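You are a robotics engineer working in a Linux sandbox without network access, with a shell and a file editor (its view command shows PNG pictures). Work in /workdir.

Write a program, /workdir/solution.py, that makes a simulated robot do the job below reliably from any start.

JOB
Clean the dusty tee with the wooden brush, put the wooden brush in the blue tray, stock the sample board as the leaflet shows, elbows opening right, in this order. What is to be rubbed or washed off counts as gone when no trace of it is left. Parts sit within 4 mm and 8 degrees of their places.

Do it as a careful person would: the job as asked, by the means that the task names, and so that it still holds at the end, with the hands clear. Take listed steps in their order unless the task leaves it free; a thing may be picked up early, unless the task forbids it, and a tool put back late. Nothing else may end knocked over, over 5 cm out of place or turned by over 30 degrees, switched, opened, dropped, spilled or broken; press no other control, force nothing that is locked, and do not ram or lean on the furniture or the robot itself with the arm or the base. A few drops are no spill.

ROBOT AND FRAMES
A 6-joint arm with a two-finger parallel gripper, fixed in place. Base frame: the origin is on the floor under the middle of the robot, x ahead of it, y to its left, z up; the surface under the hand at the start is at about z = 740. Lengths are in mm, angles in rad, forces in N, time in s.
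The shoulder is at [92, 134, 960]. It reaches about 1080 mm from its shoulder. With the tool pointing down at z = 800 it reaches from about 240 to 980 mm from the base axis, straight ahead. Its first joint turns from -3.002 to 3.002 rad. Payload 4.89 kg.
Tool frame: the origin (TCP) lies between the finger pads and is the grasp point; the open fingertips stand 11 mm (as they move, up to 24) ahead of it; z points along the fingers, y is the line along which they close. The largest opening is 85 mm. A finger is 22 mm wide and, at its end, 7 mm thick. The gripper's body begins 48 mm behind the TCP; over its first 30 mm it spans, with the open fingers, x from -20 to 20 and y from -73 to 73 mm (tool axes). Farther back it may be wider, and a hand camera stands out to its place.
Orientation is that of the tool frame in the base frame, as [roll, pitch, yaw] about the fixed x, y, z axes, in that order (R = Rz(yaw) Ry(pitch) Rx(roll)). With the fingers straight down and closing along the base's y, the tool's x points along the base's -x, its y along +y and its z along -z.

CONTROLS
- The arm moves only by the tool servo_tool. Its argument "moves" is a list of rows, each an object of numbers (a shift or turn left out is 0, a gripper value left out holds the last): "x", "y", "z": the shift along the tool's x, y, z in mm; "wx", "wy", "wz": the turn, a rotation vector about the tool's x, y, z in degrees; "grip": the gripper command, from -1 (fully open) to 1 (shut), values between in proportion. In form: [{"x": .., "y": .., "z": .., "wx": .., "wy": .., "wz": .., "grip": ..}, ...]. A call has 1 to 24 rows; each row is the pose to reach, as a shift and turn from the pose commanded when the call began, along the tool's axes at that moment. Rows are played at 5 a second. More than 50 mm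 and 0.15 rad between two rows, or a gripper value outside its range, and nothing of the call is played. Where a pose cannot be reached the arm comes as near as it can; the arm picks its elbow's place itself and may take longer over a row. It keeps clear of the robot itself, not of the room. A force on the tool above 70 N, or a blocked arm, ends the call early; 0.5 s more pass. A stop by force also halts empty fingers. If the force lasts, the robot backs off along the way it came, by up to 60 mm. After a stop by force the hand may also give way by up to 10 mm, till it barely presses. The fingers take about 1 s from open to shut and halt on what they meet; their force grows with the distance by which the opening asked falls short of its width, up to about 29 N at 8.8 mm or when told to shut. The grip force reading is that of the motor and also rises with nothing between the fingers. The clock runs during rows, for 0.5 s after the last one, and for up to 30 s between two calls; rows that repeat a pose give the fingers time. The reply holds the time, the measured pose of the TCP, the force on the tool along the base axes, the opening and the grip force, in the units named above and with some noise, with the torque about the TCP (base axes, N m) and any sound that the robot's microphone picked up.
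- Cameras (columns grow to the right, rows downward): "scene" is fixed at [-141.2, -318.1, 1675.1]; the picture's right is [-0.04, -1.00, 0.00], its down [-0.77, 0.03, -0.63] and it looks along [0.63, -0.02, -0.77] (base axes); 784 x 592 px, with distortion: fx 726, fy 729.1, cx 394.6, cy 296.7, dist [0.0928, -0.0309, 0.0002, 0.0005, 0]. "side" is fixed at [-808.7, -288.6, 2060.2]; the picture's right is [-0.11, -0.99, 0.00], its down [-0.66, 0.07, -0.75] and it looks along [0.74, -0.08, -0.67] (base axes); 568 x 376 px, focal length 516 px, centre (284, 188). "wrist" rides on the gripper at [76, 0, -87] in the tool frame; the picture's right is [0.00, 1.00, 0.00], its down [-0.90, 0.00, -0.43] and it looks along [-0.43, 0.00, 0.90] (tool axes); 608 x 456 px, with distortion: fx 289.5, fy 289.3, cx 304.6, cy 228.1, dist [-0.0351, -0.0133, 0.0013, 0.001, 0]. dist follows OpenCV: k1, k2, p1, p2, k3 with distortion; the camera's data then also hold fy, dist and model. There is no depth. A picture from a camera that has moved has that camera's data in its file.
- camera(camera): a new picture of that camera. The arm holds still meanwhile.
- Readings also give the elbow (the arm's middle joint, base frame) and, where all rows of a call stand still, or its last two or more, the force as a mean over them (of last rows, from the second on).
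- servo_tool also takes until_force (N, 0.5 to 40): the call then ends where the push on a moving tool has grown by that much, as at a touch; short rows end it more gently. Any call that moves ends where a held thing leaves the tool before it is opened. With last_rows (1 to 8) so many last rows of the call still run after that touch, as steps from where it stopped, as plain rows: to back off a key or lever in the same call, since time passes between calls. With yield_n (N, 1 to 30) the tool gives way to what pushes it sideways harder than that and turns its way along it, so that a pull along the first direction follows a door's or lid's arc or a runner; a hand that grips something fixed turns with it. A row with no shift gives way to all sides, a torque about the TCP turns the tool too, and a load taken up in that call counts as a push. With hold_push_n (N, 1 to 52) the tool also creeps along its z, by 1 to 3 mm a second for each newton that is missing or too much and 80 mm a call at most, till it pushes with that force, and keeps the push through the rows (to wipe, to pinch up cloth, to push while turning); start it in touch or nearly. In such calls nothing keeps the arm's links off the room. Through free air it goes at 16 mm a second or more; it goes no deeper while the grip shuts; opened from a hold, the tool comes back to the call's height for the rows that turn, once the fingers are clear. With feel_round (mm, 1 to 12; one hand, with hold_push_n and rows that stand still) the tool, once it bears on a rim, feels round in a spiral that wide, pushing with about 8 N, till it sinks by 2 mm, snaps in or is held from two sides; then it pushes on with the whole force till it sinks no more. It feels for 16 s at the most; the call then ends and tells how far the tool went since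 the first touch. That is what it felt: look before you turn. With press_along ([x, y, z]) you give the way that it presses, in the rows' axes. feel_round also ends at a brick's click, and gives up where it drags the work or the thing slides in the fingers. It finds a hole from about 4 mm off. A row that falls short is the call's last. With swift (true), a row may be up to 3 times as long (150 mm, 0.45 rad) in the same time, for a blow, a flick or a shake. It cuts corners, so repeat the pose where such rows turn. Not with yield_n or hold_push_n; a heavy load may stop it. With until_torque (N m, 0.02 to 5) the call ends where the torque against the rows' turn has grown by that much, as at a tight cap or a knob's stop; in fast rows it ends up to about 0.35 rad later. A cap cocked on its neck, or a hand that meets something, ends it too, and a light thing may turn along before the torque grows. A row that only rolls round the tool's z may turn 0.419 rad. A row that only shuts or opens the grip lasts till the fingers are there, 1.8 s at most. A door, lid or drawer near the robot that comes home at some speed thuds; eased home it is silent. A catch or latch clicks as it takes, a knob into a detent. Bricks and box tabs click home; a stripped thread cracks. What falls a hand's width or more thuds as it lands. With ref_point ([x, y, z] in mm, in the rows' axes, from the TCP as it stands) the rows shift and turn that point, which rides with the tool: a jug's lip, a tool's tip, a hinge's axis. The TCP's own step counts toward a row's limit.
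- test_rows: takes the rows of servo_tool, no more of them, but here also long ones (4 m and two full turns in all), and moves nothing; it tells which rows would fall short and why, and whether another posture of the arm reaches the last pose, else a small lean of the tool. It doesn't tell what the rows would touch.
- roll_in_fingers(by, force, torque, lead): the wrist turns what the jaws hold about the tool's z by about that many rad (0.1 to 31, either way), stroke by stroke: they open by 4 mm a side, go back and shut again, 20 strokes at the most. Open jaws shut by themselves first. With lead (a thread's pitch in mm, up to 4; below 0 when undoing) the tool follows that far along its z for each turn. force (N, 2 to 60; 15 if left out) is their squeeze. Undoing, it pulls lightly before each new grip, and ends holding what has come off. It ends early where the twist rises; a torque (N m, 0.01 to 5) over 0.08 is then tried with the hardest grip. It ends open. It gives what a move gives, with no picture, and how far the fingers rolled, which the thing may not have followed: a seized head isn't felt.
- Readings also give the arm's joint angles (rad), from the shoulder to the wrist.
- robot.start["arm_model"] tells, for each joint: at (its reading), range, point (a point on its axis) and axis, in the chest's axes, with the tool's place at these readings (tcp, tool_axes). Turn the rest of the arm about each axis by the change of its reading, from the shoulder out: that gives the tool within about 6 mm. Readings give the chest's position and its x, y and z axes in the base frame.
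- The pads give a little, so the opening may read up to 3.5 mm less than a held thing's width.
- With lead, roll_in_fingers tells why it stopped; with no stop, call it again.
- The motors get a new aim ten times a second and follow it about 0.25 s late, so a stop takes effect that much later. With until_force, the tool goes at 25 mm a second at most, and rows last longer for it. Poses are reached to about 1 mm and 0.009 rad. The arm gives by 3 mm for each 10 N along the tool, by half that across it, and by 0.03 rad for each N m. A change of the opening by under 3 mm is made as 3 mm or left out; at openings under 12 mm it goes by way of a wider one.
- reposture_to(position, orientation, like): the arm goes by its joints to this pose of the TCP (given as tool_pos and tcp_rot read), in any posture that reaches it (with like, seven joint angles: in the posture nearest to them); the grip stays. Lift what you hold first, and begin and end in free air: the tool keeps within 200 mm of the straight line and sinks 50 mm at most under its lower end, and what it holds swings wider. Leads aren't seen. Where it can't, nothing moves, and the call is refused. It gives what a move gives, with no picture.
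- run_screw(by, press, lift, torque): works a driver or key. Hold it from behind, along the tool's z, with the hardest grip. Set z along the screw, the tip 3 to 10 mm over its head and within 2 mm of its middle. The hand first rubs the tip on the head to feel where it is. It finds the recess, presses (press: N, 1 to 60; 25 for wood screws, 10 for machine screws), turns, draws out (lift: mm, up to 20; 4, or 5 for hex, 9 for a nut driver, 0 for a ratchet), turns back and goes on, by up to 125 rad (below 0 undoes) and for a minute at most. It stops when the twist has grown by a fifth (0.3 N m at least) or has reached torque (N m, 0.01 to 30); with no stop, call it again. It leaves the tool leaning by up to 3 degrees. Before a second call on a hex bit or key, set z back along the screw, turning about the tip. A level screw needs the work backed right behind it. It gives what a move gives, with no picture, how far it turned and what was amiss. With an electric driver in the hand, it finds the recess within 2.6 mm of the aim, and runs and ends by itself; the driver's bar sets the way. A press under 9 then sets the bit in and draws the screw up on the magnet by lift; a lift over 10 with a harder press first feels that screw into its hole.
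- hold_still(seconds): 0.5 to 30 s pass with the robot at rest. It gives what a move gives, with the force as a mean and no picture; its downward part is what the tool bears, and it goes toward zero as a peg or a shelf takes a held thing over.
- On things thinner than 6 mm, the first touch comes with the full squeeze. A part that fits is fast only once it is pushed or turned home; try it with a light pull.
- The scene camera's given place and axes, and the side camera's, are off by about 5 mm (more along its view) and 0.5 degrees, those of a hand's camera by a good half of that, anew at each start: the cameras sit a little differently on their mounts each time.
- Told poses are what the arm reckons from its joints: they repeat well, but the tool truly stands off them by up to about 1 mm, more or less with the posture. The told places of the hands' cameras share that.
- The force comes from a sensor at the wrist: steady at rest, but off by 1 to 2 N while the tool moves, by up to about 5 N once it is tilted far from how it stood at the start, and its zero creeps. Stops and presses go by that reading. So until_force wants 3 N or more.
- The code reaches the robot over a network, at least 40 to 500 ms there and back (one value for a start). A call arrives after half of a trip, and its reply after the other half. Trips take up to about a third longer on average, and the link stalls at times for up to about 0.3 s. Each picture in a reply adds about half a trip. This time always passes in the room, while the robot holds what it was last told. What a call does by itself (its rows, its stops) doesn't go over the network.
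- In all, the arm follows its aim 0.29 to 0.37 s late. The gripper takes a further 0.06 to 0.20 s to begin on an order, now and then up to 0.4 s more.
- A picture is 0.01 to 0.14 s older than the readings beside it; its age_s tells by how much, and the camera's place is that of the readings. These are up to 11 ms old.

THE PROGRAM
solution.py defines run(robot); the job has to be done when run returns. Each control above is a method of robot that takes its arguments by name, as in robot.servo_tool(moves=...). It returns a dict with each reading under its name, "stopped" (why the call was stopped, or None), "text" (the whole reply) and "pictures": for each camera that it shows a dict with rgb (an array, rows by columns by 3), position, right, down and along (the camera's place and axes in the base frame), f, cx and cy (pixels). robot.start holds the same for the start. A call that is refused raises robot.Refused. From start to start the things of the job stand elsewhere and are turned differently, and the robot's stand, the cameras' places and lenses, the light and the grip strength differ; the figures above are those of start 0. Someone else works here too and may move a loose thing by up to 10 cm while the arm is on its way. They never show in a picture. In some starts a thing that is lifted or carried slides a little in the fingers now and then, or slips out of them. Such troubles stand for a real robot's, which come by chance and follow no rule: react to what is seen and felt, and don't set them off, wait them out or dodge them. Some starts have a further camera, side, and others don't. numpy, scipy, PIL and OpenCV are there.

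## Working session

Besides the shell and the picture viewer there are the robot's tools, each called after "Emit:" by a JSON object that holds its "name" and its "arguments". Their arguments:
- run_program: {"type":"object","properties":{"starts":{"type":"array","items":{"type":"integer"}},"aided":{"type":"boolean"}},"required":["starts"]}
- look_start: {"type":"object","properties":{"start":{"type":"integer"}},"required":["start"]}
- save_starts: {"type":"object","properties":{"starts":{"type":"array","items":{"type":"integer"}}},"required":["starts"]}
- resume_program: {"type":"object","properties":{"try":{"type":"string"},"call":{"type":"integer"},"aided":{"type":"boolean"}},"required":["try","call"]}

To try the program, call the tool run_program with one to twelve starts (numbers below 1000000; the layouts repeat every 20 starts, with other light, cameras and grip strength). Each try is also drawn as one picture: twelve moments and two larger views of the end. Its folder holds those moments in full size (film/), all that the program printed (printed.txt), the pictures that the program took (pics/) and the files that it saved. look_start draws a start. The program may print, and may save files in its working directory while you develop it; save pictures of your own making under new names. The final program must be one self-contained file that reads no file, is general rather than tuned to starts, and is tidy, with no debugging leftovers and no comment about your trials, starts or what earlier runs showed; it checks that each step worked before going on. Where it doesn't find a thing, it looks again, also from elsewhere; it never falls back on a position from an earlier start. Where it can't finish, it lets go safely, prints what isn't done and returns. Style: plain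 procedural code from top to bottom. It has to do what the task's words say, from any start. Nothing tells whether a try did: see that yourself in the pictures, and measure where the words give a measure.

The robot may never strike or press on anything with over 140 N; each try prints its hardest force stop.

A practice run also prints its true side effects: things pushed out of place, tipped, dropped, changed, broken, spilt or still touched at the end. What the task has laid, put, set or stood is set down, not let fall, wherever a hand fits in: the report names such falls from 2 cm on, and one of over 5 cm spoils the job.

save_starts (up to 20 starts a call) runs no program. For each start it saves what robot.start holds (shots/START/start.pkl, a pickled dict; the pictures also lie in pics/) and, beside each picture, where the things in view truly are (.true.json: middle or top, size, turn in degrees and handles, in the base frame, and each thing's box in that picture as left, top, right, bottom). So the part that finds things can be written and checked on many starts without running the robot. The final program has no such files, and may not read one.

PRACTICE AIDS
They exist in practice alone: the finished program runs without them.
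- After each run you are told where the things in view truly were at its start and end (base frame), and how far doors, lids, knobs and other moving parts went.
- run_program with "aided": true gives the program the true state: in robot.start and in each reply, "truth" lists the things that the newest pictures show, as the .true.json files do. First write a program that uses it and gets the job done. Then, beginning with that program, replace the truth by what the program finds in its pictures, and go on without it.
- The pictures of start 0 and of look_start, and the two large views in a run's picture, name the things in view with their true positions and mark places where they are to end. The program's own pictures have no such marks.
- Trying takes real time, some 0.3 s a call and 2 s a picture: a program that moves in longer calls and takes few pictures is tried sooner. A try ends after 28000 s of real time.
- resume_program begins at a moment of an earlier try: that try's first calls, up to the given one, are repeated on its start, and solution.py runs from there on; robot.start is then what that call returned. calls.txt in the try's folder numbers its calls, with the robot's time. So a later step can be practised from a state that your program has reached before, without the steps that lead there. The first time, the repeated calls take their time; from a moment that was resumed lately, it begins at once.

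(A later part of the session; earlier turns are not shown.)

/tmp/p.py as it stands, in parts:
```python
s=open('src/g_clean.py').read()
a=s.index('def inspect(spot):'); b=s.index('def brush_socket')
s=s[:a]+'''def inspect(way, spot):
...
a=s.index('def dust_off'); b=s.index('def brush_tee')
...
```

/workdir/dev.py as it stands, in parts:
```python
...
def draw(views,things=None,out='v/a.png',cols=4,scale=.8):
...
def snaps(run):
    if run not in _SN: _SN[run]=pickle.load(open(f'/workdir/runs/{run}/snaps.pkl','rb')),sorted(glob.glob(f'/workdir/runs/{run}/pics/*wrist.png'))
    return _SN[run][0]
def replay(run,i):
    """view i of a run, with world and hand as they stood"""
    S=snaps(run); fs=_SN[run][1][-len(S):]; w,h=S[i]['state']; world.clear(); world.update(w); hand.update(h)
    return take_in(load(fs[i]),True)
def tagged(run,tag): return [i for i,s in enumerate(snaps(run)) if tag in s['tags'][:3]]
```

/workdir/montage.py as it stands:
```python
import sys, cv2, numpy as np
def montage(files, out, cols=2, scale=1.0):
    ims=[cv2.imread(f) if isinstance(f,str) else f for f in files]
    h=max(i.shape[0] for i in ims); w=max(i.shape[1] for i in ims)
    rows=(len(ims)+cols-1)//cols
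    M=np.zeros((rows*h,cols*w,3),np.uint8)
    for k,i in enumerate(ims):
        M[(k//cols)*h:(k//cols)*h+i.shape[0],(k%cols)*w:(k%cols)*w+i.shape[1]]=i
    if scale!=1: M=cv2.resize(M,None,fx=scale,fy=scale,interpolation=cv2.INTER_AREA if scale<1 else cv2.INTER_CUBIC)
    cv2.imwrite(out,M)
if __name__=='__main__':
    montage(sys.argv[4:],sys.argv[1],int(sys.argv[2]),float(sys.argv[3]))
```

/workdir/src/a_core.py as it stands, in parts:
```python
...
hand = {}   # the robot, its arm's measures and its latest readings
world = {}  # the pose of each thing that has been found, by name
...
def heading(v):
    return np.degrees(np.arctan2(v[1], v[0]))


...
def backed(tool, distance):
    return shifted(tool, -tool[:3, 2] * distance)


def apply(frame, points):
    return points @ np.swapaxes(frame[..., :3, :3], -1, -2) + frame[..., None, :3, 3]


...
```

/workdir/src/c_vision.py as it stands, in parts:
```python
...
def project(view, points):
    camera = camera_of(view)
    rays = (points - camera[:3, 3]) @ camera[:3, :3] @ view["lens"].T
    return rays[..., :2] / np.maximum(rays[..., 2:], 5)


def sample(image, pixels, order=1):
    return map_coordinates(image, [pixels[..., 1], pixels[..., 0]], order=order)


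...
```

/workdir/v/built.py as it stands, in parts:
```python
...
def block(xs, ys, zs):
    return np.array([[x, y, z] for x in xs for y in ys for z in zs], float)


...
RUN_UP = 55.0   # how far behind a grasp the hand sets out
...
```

View /workdir/runs/045_start0/film.png

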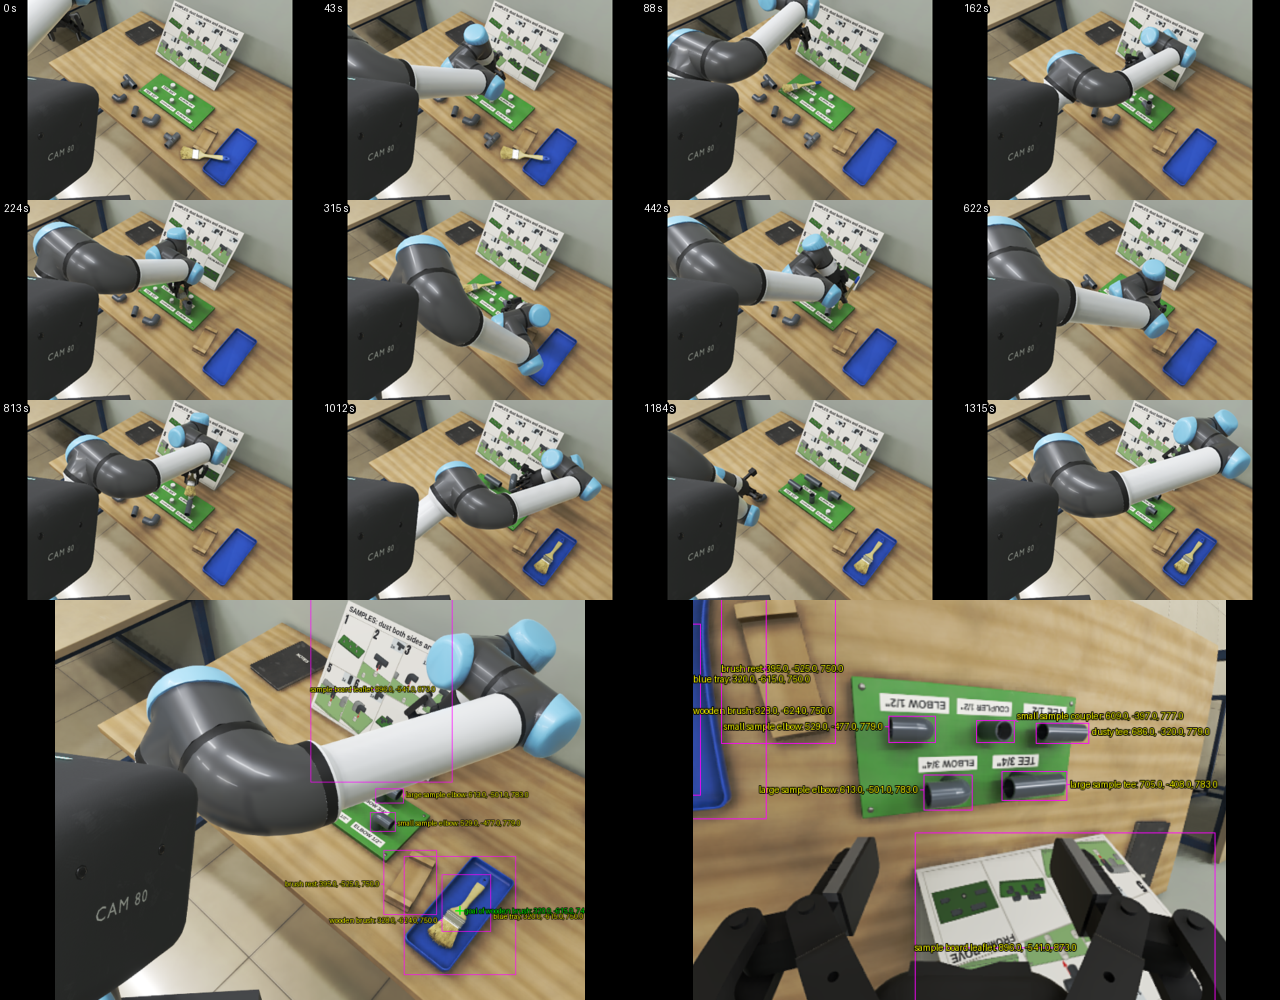

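```bash
cd /workdir && for s in 0 7 11 12; do echo "== $s"; grep -E "dust_off|inspect|brush_socket" runs/045_start$s/log.txt | sed -E 's/.*dust_off (.*)/\n\1/; s/.*shade ([0-9.]+).*/\1/; s/.*brush_socket -> (True|False).*/\1/; s/True//; s/False/FAIL/' | tr '\n' ' ' | sed 's/\[/\n[/g'; echo; done; grep -A22 "^\[86[0-9]\|^\[87" runs/045_start7/log.txt | head -40 | cut -c1-170
```

```text
== 0
 
[-0. -0. -1.] 0.214  0.138  0.137  0.130  
[0. 1. 0.] 0.267 0.244 0.272 0.259 0.253 0.248 0.259 0.256 0.259  
[-0. -1. -0.] 0.459 0.369 0.358 0.341 0.377  
[1. 0. 0.] 0.214  0.150  0.129  0.157  
[-1. -0. -0.] 0.137  0.078  0.102  0.085 
== 7
 
[-0. -0. -1.] 0.217  0.132  0.148  0.145  
[0. 1. 0.] 0.443 0.352 0.323 0.592 0.592 0.591 0.349  
[-0. -1. -0.] 0.325 0.299 0.291 0.296 0.287 0.283  
[1. 0. 0.] 0.160 FAIL 0.215 FAIL 0.169  0.096  0.106  0.122  
[-1. -0. -0.] 0.192 FAIL 0.192  0.122 FAIL 0.128 FAIL 0.117  0.115  0.124 
== 11
 
[-0. -0. -1.] 0.157  0.115  0.124  0.119  
[0. 1. 0.] 0.440 0.402 0.410 0.734 0.722 0.708 0.403 0.421 0.405  
[-0. -1. -0.] 0.360 0.356 0.361 0.352 0.358 0.347 0.360 0.362 0.351  
[1. 0. 0.] 0.108  0.078  0.072  0.063  
[-1. -0. -0.] 0.257  0.196  0.187  0.187 
== 12
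 
[-0. -0. -1.] 0.213  0.125  0.126  0.128  
[0. 1. 0.] 0.809 0.637 0.630 0.374 0.384  
[-0. -1. -0.] 0.270 0.291 0.296 0.276 0.304 0.257 0.260 0.289 0.260  
[1. 0. 0.] 0.190  0.108  0.121 FAIL 0.122 FAIL 0.668  
[1. 0. 0.] 0.181  0.129  0.118  0.108  
[-1. -0. -0.] 0.106  0.120  0.099  0.116  0.128  0.114  0.106 
[864 c371 p66] brush_socket -> True (array([-1., -0., -0.]), 5) w 40.1
[866 c373 p67] inspect -> shade 0.124 [537.6, -466.4, 791.1] x-13.5 up[-0.0, 0.0, 1.0]
[866 c373 p67] put 
[887 c378 p67]   stopped: stopped in row 13: touch [-0.1, 2.4, 4.5] w 40.1
[887 c378 p67] feel -> left 16.1 F [-0.1, 2.4, 4.5]
[888 c379 p67]   stopped: stopped in row 4: touch [0.1, 2.1, 4.0] w 40.1
[888 c379 p67] feel -> left 16.2 F [0.1, 2.1, 4.0]
[888 c379 p67] TROUBLE in put something is in the way of the brush
[888 c379 p67] let_go 
[888 c379 p67] put 
[895 c382 p67]   stopped: stopped in row 13: touch [-0.1, 2.7, 3.6] w 40.1
[895 c382 p67] feel -> left 16.3 F [-0.1, 2.7, 3.6]
[896 c383 p67]   stopped: stopped in row 4: touch [0.1, 2.2, 4.1] w 40.1
[896 c383 p67] feel -> left 16.2 F [0.1, 2.2, 4.1]
[896 c383 p67] TROUBLE in put something is in the way of the brush
[896 c383 p67] put 
[896 c383 p67] TROUBLE in put no way to put the brush down
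[898 c384 p67]   stopped: stopped in row 3: touch [0.1, 2.5, 4.2] w 40.1
[898 c384 p67] feel -> left 60.7 F [0.1, 2.5, 4.2]
[914 c394 p70] locate -> tray [386.0, -742.2, 740.0] x123.3 up[0.0, -0.0, 1.0]
[941 c412 p79] take_stock 
[941 c412 p79] take_stock -> ['board', 'leaflet', 'tray', 'large tee', 'large elbow', 'dusty tee', 'small elbow', 'coupler', 'brush']
[953 c418 p82] locate -> brush [696.7, -380.3, 778.0] x-78.1 up[0.0, -0.0, 1.0]
[953 c418 p82] pick brush tilt 0 w 18.5
[963 c422 p83] feel -> left 0.8 F [0.5, 0.8, 0.7]
```

```bash
cd /workdir && grep -v "brush_s\|inspect\|dust_off" runs/045_start12/log.txt | sed -E 's/ up\[.*//' | awk -F'[[ ]' '$2<200 || ($2>700 && $2<1000)' | cut -c1-150 | grep -v "survey\|touch"
```

```text
[40 c23 p11] take_stock 
[40 c23 p11] take_stock -> ['board', 'leaflet', 'tray', 'brush', 'large tee', 'large elbow', 'dusty tee', 'small elbow', 'coupler']
[54 c29 p14] locate -> brush [341.5, -560.8, 764.8] x94.8
[54 c29 p14] pick brush tilt 2 w 18.5
[62 c33 p15] feel -> left 0.9 F [-0.2, -0.3, 0.1]
[64 c34 p15] pick -> w 16.3
[64 c34 p15] put 
[68 c36 p15]   stopped: stopped in row 13: the held thing left the tool; the commanded pose is now the measured one [-0.1, 0.5, -0.2] w 0.0
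[68 c36 p15] TROUBLE in travel the brush slipped
[68 c36 p15] let_go 
[97 c57 p24] take_stock 
[97 c57 p24] take_stock -> ['board', 'leaflet', 'tray', 'large tee', 'large elbow', 'dusty tee', 'small elbow', 'coupler', 'brush']
[108 c63 p27] locate -> brush [707.2, -497.3, 768.0] x72.7
[108 c63 p27] pick brush tilt 29 w 16
[119 c67 p28] feel -> left 0.7 F [-0.7, -0.3, 0.5]
[121 c68 p28] pick -> w 12.9
[121 c68 p28] put 
[126 c70 p28]   stopped: stopped in row 17: the held thing left the tool; the commanded pose is now the measured one [-0.1, -0.6, 0.8] w 0.0
[126 c70 p28] TROUBLE in travel the brush slipped
[126 c70 p28] let_go 
[152 c91 p37] take_stock 
[152 c91 p37] take_stock -> ['board', 'leaflet', 'tray', 'large tee', 'large elbow', 'dusty tee', 'small elbow', 'coupler', 'brush']
[165 c97 p40] locate -> brush [692.1, -396.5, 758.6] x8.3
[165 c97 p40] pick brush tilt 2 w 16
[174 c101 p41] feel -> left 0.6 F [-0.3, 0.0, 0.5]
[176 c102 p41] pick -> w 14.7
[176 c102 p41] put 
[185 c105 p41] feel -> left 1.6 F [0.0, 0.3, 2.1]
[188 c107 p41] put -> 
[197 c114 p44] locate -> brush [733.3, -407.2, 778.0] x-78.3
[723 c341 p83] feel -> left 0.7 F [0.2, 0.2, -0.8]
[727 c343 p83] feel -> left 0.7 F [1.2, -0.2, -0.8]
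[751 c354 p84] feel -> left 19.8 F [1.9, -0.3, -0.4]
[760 c360 p85] feel -> left 19.5 F [2.4, -0.7, 0.0]
[778 c367 p86] feel -> left 0.5 F [-0.5, 0.5, 0.4]
[782 c369 p86]   stopped: stopped in row 10: the held thing left the tool; the commanded pose is now the measured one [-2.3, 0.5, 1.7] w 0.0
[782 c369 p86] TROUBLE in feel the brush slipped
[782 c369 p86] let_go 
[812 c391 p95] take_stock 
[812 c391 p95] take_stock -> ['board', 'leaflet', 'tray', 'large tee', 'large elbow', 'dusty tee', 'small elbow', 'coupler', 'brush']
[822 c397 p98] locate -> brush [445.8, -523.3, 751.2] x-24.9
[822 c397 p98] pick brush tilt 5 w 18.5
[831 c401 p99] feel -> left 2.1 F [-0.8, 0.6, 4.2]
[832 c402 p99] pick -> w 15.2
[832 c402 p99] put 
[833 c403 p99]   stopped: stopped in row 3: the held thing left the tool; the commanded pose is now the measured one [-0.2, 0.3, 0.1] w 0.0
[833 c403 p99] TROUBLE in put the brush slipped
[833 c403 p99] let_go 
[844 c412 p102] locate -> brush [445.1, -524.1, 750.8] x-25.3
[844 c412 p102] pick brush tilt 4 w 18.5
[858 c417 p103] feel -> left 1.9 F [-0.2, 1.1, 3.8]
[859 c418 p103] pick -> w 15.2
[859 c418 p103] put 
[860 c419 p103]   stopped: stopped in row 3: the held thing left the tool; the commanded pose is now the measured one [-0.1, -0.3, -0.1] w 0.0
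[860 c419 p103] TROUBLE in put the brush slipped
[860 c419 p103] let_go 
[874 c428 p106] locate -> brush [446.2, -521.8, 751.8] x-22.5
[874 c428 p106] pick brush tilt 16 w 18.5
[884 c432 p107] feel -> left 1.7 F [1.2, 0.4, -0.1]
[885 c433 p107] pick -> w 14.0
[885 c433 p107] put 
[894 c436 p107] feel -> left 3.3 F [-0.5, -0.7, 1.4]
[897 c438 p107] put -> 
[906 c445 p110] locate -> brush [715.1, -473.1, 778.0] x47.3
[914 c451 p113] locate -> dusty tee [573.4, -503.6, 791.1] x179.9
[914 c451 p113] pick brush tilt 45 w 40.0
[924 c455 p114] feel -> left 0.3 F [1.5, 1.1, 1.2]
[926 c456 p114] pick -> w 40.0
[937 c462 p115] feel -> left 0.6 F [-0.3, 0.8, 0.0]
[942 c464 p115] feel -> left 0.2 F [-1.1, 0.6, 0.6]
[966 c475 p116] feel -> left 0.8 F [-0.3, 0.7, -0.6]
[971 c477 p116] feel -> left 0.6 F [-1.4, 0.8, 1.0]
[996 c488 p117] feel -> left 0.5 F [-0.6, 0.0, -0.3]
```

```bash
cd /workdir && cat t9.py; python - <<'E'
from dev import *
S=snaps('045_start7'); print([ (s['t'],s['tags'][:2]) for s in S[40:42]]); T=S[41]['truth']; print(type(T)); print([t for t in (T if isinstance(T,list) else T.values()) if 'brush' in str(t)][:1])
E
```

```text
from dev import *
NM={'large tee':'large sample tee','large elbow':'large sample elbow','dusty tee':'dusty tee','coupler':'small sample coupler','small elbow':'small sample elbow','brush':'wooden brush'}
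for run in sys.argv[1:]:
    line=''; last=None
    for i,s in enumerate(snaps(run)):
        w,h=s['state']; l=h['load']
        if l and s['truth']:
            T={t['name']:t for t in s['truth']} if isinstance(s['truth'],list) else s['truth']
            t=T.get(NM[l['name']])
            if not t: continue
            F=w[l['name']]; c=F[:3,3] if l['name']=='brush' else bbox_centre(l['name'],F)
            d=(np.array(t['centre'])-c)@h['pose'][:3,:3]
            if last is None or norm(d-last)>1.8: line+=f" {i}:{l['name'][:5]}{d.round().astype(int).tolist()}".replace(', ',',')+f"w{h['width']:.0f}"
            last=d
        elif not l: last=None
    print(run[-7:],line[:420])
[(None, ['snapshot', 'pick']), (None, ['snapshot', 'inspect'])]
<class 'list'>
[{'name': 'wooden brush', 'centre': [582.0, -302.0, 812.0], 'size': [198.0, 52.0, 13.0], 'yaw': -105.0, 'tilt': 0, 'foot_top_z': [804.0, 819.0]}]
```

```bash
cd /workdir && cat > t13.py <<'E'
from dev import *
for run in sys.argv[1:]:
    line=''
    for i,s in enumerate(snaps(run)):
        w,h=s['state']; l=h['load']
        if l and s['truth']:
            t={t['name']:t for t in s['truth']}.get('wooden brush')
            if not t: continue
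            F=w['brush']; d=(np.array(t['centre'])-F[:3,3])@F[:3,:3]
            line+=f" c{s['call']}:{d[0]:.0f},{d[2]:.0f}"
        elif not l and line[-1:]!='|': line+='|'
    print(run[-7:],line)
E
python t13.py 045_start7 045_start12 045_start11 044_start4 044_start6 044_start7 044_start12 | cut -c1-700
```

```text
_start7 | c79:1,-0 c92:1,-1 c105:1,-0 c118:1,-2| c164:1,-0 c171:3,-4 c178:4,-7 c185:4,-6 c192:8,-9 c199:12,-14 c206:12,-13 c209:12,-17 c216:12,-17 c223:11,-16 c230:12,-16 c237:11,-17 c244:12,-17 c247:13,-18 c256:13,-19 c265:13,-18 c278:13,-19 c291:12,-18 c304:13,-19 c307:14,-22 c316:13,-22 c329:14,-22 c338:13,-21 c347:13,-23 c360:14,-22 c373:14,-22|
start12 | c148:-1,-1 c161:-1,-0 c174:-1,-5 c187:-0,-5| c235:-1,0 c242:-1,0 c249:-1,-0 c256:5,-5 c263:5,-4 c266:6,-4 c273:7,-13 c280:7,-14 c287:7,-13 c294:8,-16 c301:8,-17 c308:8,-17 c315:8,-16 c322:8,-20 c325:8,-20 c338:9,-23 c351:11,-27 c357:11,-26 c363:11,-27| c459:0,-4 c472:0,-4 c485:-0,-3 c498:1,-4 c501:0,-3 c514:0,-3 c527:0,-4 c540:0,-4 c553:1,-5 c566:1,-5 c579:0,-4|
start11 | c78:-1,0 c91:-1,-0 c104:-1,0 c117:-1,-0| c163:-2,-0 c170:-1,-0 c177:-1,-0 c184:-1,-0 c191:-1,-0 c198:-1,0 c205:-1,0 c212:-1,-0 c219:-1,-1 c222:-1,-2 c229:-1,-1 c236:-0,-1 c243:-0,-2 c250:-0,-2 c257:-1,-1 c264:-0,-1 c271:-0,-1 c278:1,-1 c280:-0,-1 c293:1,-2 c306:0,-1 c319:0,-2 c322:0,-1 c335:0,-2 c348:0,-2 c361:0,-2|
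_start4 | c37:-1,0| c63:-2,0| c82:-1,-0 c92:-0,-0 c96:-1,-0 c106:-1,-1 c110:-0,-2 c120:-1,-0 c124:-1,-1 c127:-1,-1| c151:-2,0| c171:-1,-1 c178:-0,-1 c185:-1,-0 c192:1,-2 c199:1,-5 c206:1,-7 c209:-0,-7| c227:-1,-1| c267:-1,-4| c286:-2,-2| c326:-1,0| c344:-2,-0| c368:-1,-0| c386:-0,0| c410:-2,0| c428:5,0| c452:-2,-0
_start6 | c37:1,-0| c61:-0,0| c81:0,-1 c91:0,-0 c95:0,0 c105:-0,-0 c109:-0,-0 c119:-0,-0 c123:1,-0 c126:0,-1| c150:-0,0| c170:0,-1 c177:0,-1 c184:-0,-1 c191:0,-4 c198:-0,-5 c205:3,-5| c223:-2,0| c264:-0,-0 c271:0,-3 c278:0,-2 c285:0,-3 c292:2,-7 c299:2,-6 c302:2,-6| c320:5,-1| c360:1,-0 c367:0,-0| c404:7,-2| c446:0,-2 c453:1,-5| c490:5,-1| c514:1,-4| c565:6,-3|
_start7 | c52:3,-2| c76:1,0| c97:1,-0 c107:1,-1 c111:2,-1 c121:1,-0 c125:1,-0 c135:1,-0 c139:1,-1 c142:1,-1| c166:1,0| c186:2,-1 c193:1,-1 c200:2,-1 c207:1,-1| c225:2,-3| c268:3,-5 c275:4,-4 c282:4,-5 c289:4,-4| c307:1,-3| c349:1,-0 c356:1,-1 c363:1,-1| c381:-1,0| c421:-1,-1 c428:2,-3| c446:6,-2| c488:1,-2 c495:1,-3 c502:1,-3 c509:1,-3 c516:1,-3 c523:1,-4| c541:-1,1| c565:-1,-1 c572:-1,-1 c579:1,-4 c586:1,-3 c593:1,-3 c600:1,-3 c603:1,-4 c610:1,-4 c617:1,-3
start12 | c37:2,-0| c62:0,-0| c115:0,-0| c140:-1,-1 c150:-2,-1 c154:1,-4 c164:-0,-4 c168:-0,-5 c178:0,-4 c182:0,-8 c185:0,-8| c212:-1,0| c232:-0,0| c266:0,-2| c307:-1,-1 c314:5,-7 c321:4,-7| c339:-1,0| c380:-0,-1 c387:-0,-1 c394:0,-1 c401:0,-1 c408:1,-4 c415:1,-8 c418:1,-7| c436:1,0| c460:0,-0| c478:1,0| c502:0,-1| c520:1,-1|
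```

```bash
cd /workdir && cat > t14.py <<'E'
from dev import *
ims=[]
for run,calls in (('045_start7',(164,178,199,247,373)),('045_start12',(235,256,273,322,363)),('045_start11',(163,222,278,322,361))):
    for i,s in enumerate(snaps(run)):
        if s['call'] in calls:
            v=replay(run,i); im=np.clip(v['rgb'][:,:,::-1],0,255).astype(np.uint8).copy()
            for x in (25,50,99):
                for y in (-20,0,20):
                    q=project(v,apply(world['brush'],np.array([[x,y,6.]])))[0]; cv2.circle(im,(int(q[0]),int(q[1])),2,(0,0,255),-1)
            ims.append(im[110:400,200:410])
montage(ims,'v/a.png',5,1.0)
E
python t14.py
```

```text
(no output)
```

View /workdir/v/a.png

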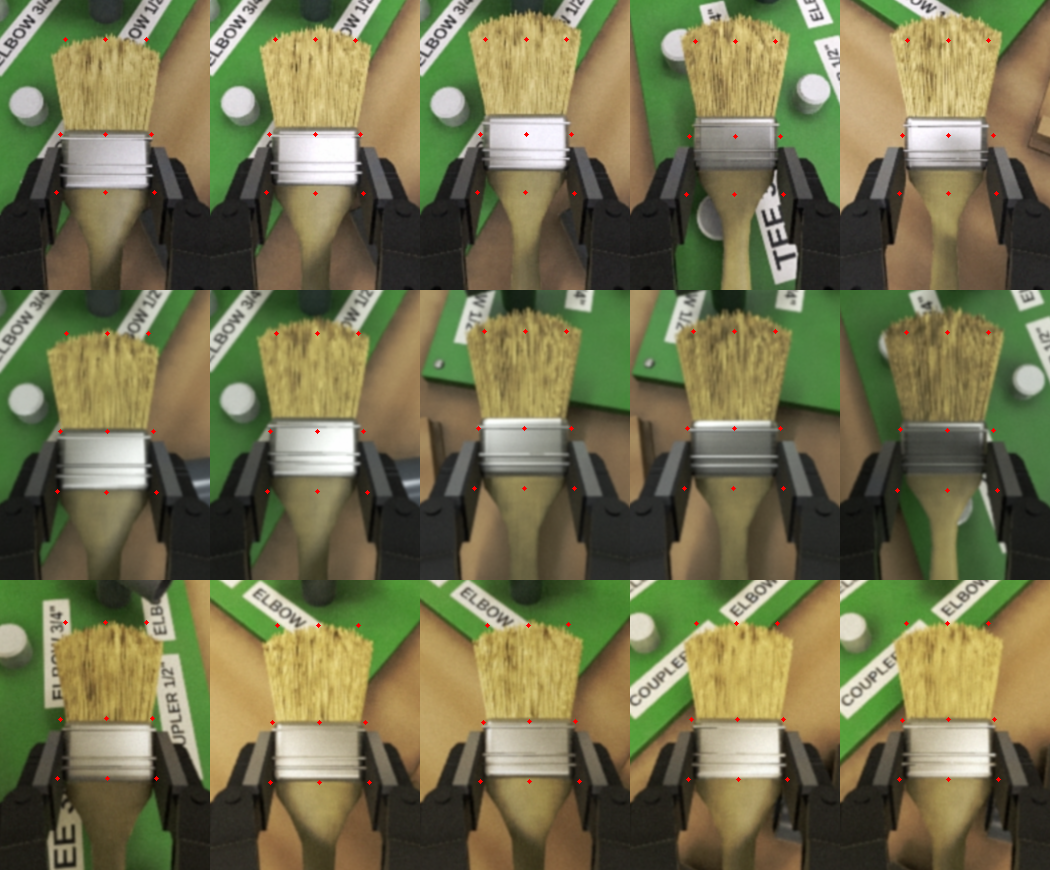

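```bash
cd /workdir && cat > t15.py <<'E'
from dev import *
ims=[]
run='045_start12'
for i in tagged(run,'pick'):
    s=snaps(run)[i]
    if s['call'] in (31,65,99,399,415,430) or abs(s['call']-31)<2 or abs(s['call']-65)<2 or abs(s['call']-99)<2 or abs(s['call']-399)<2 or abs(s['call']-415)<2 or abs(s['call']-430)<2:
        v=replay(run,i); t={t['name']:t for t in s['truth']}['wooden brush']; F=world['brush']
        print(s['call'],t['centre'],t['yaw'],t['tilt'],'|',F[:3,3].round(1),round(heading(F[:3,0])),F[2,:3].round(2), 'tcp in brush',apply(inv(F),backed(hand['pose'],-RUN_UP)[None,:3,3])[0].round())
        ims+=draw([v],{'brush':F},None)
montage(ims,'v/a.png',3,.7)
E
python t15.py
```

```text
31 [341.0, -561.0, 765.0] 95.0 0 | [ 341.5 -560.8  764.8] 95 [-0.01 -0.03  1.  ] tcp in brush [-35.   1.  16.]
65 [708.0, -497.0, 766.0] 73.0 40 | [ 707.2 -497.3  768. ] 73 [ 0.14 -0.66  0.74] tcp in brush [ -9. -10.  18.]
99 [692.0, -395.0, 758.0] 9.0 1 | [ 692.1 -396.5  758.6] 8 [ 0.01 -0.04  1.  ] tcp in brush [-21.   0.  20.]
399 [446.0, -522.0, 751.0] -25.0 160 | [ 445.8 -523.3  751.2] -25 [0.07 0.31 0.95] tcp in brush [-35.   5.  20.]
415 [445.0, -523.0, 750.0] -25.0 161 | [ 445.1 -524.1  750.8] -25 [0.06 0.28 0.96] tcp in brush [-35.   6.  19.]
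430 [446.0, -521.0, 751.0] -22.0 159 | [ 446.2 -521.8  751.8] -22 [0.07 0.3  0.95] tcp in brush [-27.   5.  20.]
```

View /workdir/v/a.png

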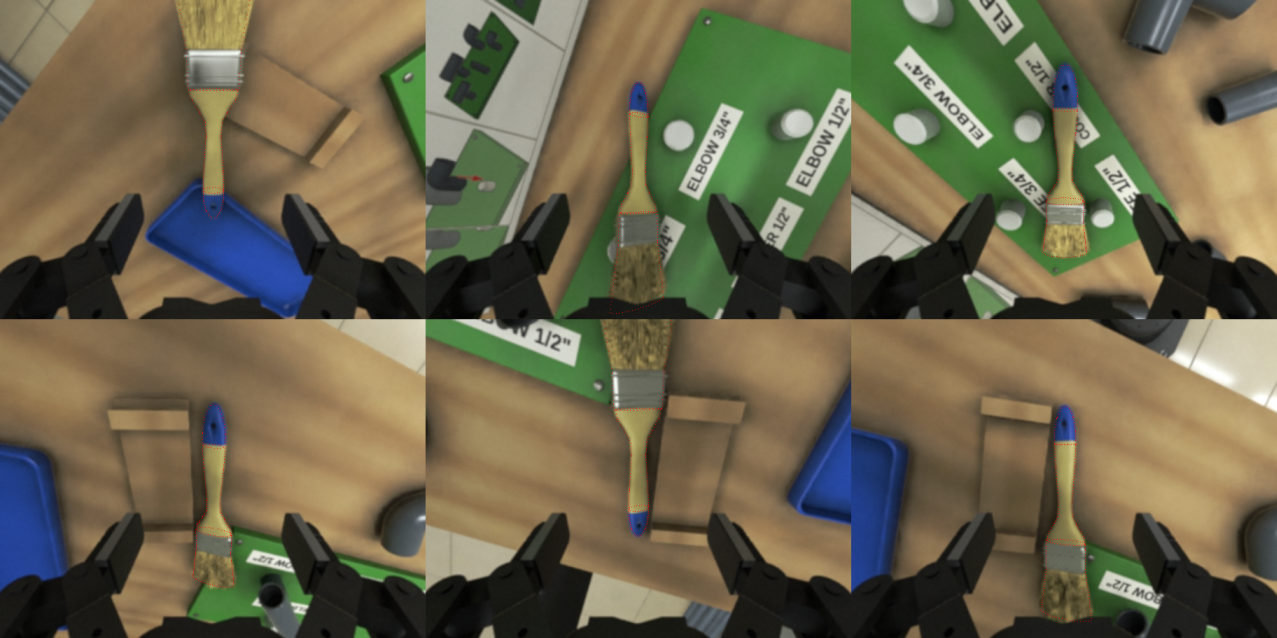

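```bash
cd /workdir && cat > t16.py <<'E'
from dev import *
def ferrule_middle(view):
    along = np.arange(15, 75, 0.25)
    strip = project(view, apply(world["brush"], block(along, (-8, -4, 0, 4, 8), [6])))
    red, _, blue = [sample(view["rgb"][..., k], strip).reshape(-1, 5).mean(1) / hand["white"][k] for k in range(3)]
    m=blue > 0.78 * red
    return np.median(along[m]), m.sum()/4
R=[]
for run in sys.argv[1:]:
    line=''; ref=None
    for i,s in enumerate(snaps(run)):
        w,h=s['state']; l=h['load']
        if l and 'inspect' in s['tags'][:3]:
            t={t['name']:t for t in s['truth']}.get('wooden brush')
            v=replay(run,i); F=w['brush']; d=(np.array(t['centre'])-F[:3,3])@F[:3,:3]; m,n=ferrule_middle(v)
            if ref is None: ref=m,d; line+=f" [{m:.1f}]"
            R.append([m-ref[0],n,*(d-ref[1])[[0,2]]])
        elif not l: ref=None
    print(run[-7:],line)
R=np.array(R); print('len',np.percentile(R[:,1],[0,5,50,95,100]))
for a,b in ((-9,-1),(-1,.5),(.5,1),(1,1.5),(1.5,2),(2,3),(3,4),(4,6),(6,20)):
    Q=R[(R[:,0]>a)&(R[:,0]<=b)]
    if len(Q): print(a,b,len(Q),'dx',np.percentile(Q[:,2],[0,50,100]).round(1),'dz',np.percentile(Q[:,3],[0,50,100]).round(1))
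E
python t16.py 045_start{0,7,11,12} 044_start{4,5,6,7,8,9,10,12,13}
```

```text
_start0  [39.2] [38.1]
_start7  [39.4] [38.9]
start11  [36.1] [36.1]
start12  [37.8] [38.2] [39.0]
_start4  [37.9] [36.9] [37.1] [37.5] [37.6] [37.1] [36.9]
_start5  [38.0] [36.8] [40.9] [40.6] [40.8] [39.9] [40.5]
_start6  [39.6] [39.5] [38.8] [38.2] [38.8] [39.2]
_start7  [39.8] [38.6] [41.2] [40.8] [37.0] [40.9] [38.8]
_start8  [40.2] [39.5] [40.8] [39.0] [40.8] [38.4] [40.2]
_start9  [38.6] [38.9] [39.6] [37.4] [38.8] [39.5] [39.5]
start10  [38.0] [38.4] [36.4] [38.6] [36.6] [38.8] [36.2]
start12  [38.1] [38.8] [38.1] [38.4] [39.0] [39.1]
start13  [40.2] [39.2] [39.1] [40.9] [37.5] [40.2] [40.5]
len [22.75 23.   24.5  25.25 25.5 ]
-1 0.5 199 dx [-0.9  0.   2.6] dz [-7.9  0.   1.2]
0.5 1 18 dx [-0.3  0.6  2. ] dz [-7.2 -1.8  0.3]
1 1.5 14 dx [0.8 1.5 2.5] dz [-6.2 -2.1 -0.8]
1.5 2 10 dx [0.7 1.8 2.9] dz [-6.7 -2.1 -1. ]
2 3 4 dx [1.1 1.7 3. ] dz [-1.9 -1.  -1. ]
3 4 5 dx [1.3 1.8 9.3] dz [-20.7  -1.7  -1. ]
4 6 18 dx [ 2.4  8.1 12.2] dz [-27.1 -14.   -1.5]
6 20 21 dx [ 9.9 11.4 13. ] dz [-22.4 -18.2 -12.4]
```

```bash
cd /workdir && for s in 12 7; do grep -E "dust_off|inspect ->|locate -> dusty" runs/045_start$s/log.txt | sed -E 's/.*dust_off (.*)/\1/; s/.*locate.* ([xz]-?[0-9.]+) .*/L\1/; s/.*inspect.* [xz](-?[0-9]+).*up.*/\1/' | tr '\n' ' '; echo; done; grep "locate -> \(small\|large\|dusty\|coup\)" runs/045_start7/log.txt | tail -17 | sed -E 's/ up.*//; s/locate -> //' | cut -c1-80
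```

```text
Lx48.7 Lz-150.1 [-0. -0. -1.] -151 -155 -156 -160 Lz-159.8 Lx-16.1 [0. 1. 0.] 163 165 162 -16 -14 [-0. -1. -0.] -14 -10 -10 -13 -10 -16 -17 -10 -14 [1. 0. 0.] -15 -17 -16 -14 165 Lx179.9 [1. 0. 0.] 179 177 178 175 [-1. -0. -0.] 179 178 178 174 177 176 176 Lx175.2 Lx75.0 Lx74.8 Lx-135.0 Lx-135.1 
Lx129.1 Lz-150.1 [-0. -0. -1.] -151 -150 -147 -148 Lz-147.8 Lx-14.7 [0. 1. 0.] -14 -16 -13 164 164 165 -17 [-0. -1. -0.] -12 -9 -9 -9 -10 -9 [1. 0. 0.] -14 -7 -12 -13 -9 -7 [-1. -0. -0.] -9 -9 -10 -7 -11 -12 -13 Lx-13.2 Lx-104.9 Lx-104.9 Lx45.2 Lx45.5 
[1036 c463 p96] large tee [804.1, -191.8, 756.2] x-109.0
[1086 c480 p100] large tee [401.0, -382.6, 756.2] x-150.3
[1125 c498 p104] large tee [705.2, -407.8, 798.3] x-134.5
[1134 c504 p107] large elbow [534.7, -268.9, 756.2] x-79.6
[1176 c522 p111] large elbow [623.8, -489.1, 798.3] z-14.9
[1206 c538 p115] large elbow [623.8, -489.1, 798.3] z44.9
[1215 c544 p118] dusty tee [537.6, -466.4, 791.1] x-104.9
[1254 c561 p122] dusty tee [686.1, -318.0, 791.1] x45.2
[1263 c567 p125] coupler [584.0, -230.2, 753.4] x50.3
[1302 c585 p129] coupler [608.3, -395.7, 777.5] x49.9
[1311 c591 p132] small elbow [640.7, -162.3, 753.4] x139.2
[1354 c610 p136] small elbow [537.6, -466.4, 791.1] x-134.4
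[1380 c628 p145] large tee [705.2, -407.8, 798.3] x-134.6
[1388 c634 p148] large elbow [623.8, -489.1, 798.3] z44.9
[1397 c640 p151] dusty tee [686.1, -318.0, 791.1] x45.5
[1406 c646 p154] coupler [608.3, -395.7, 777.5] x50.6
[1415 c652 p157] small elbow [537.6, -466.4, 791.1] x-134.2
```

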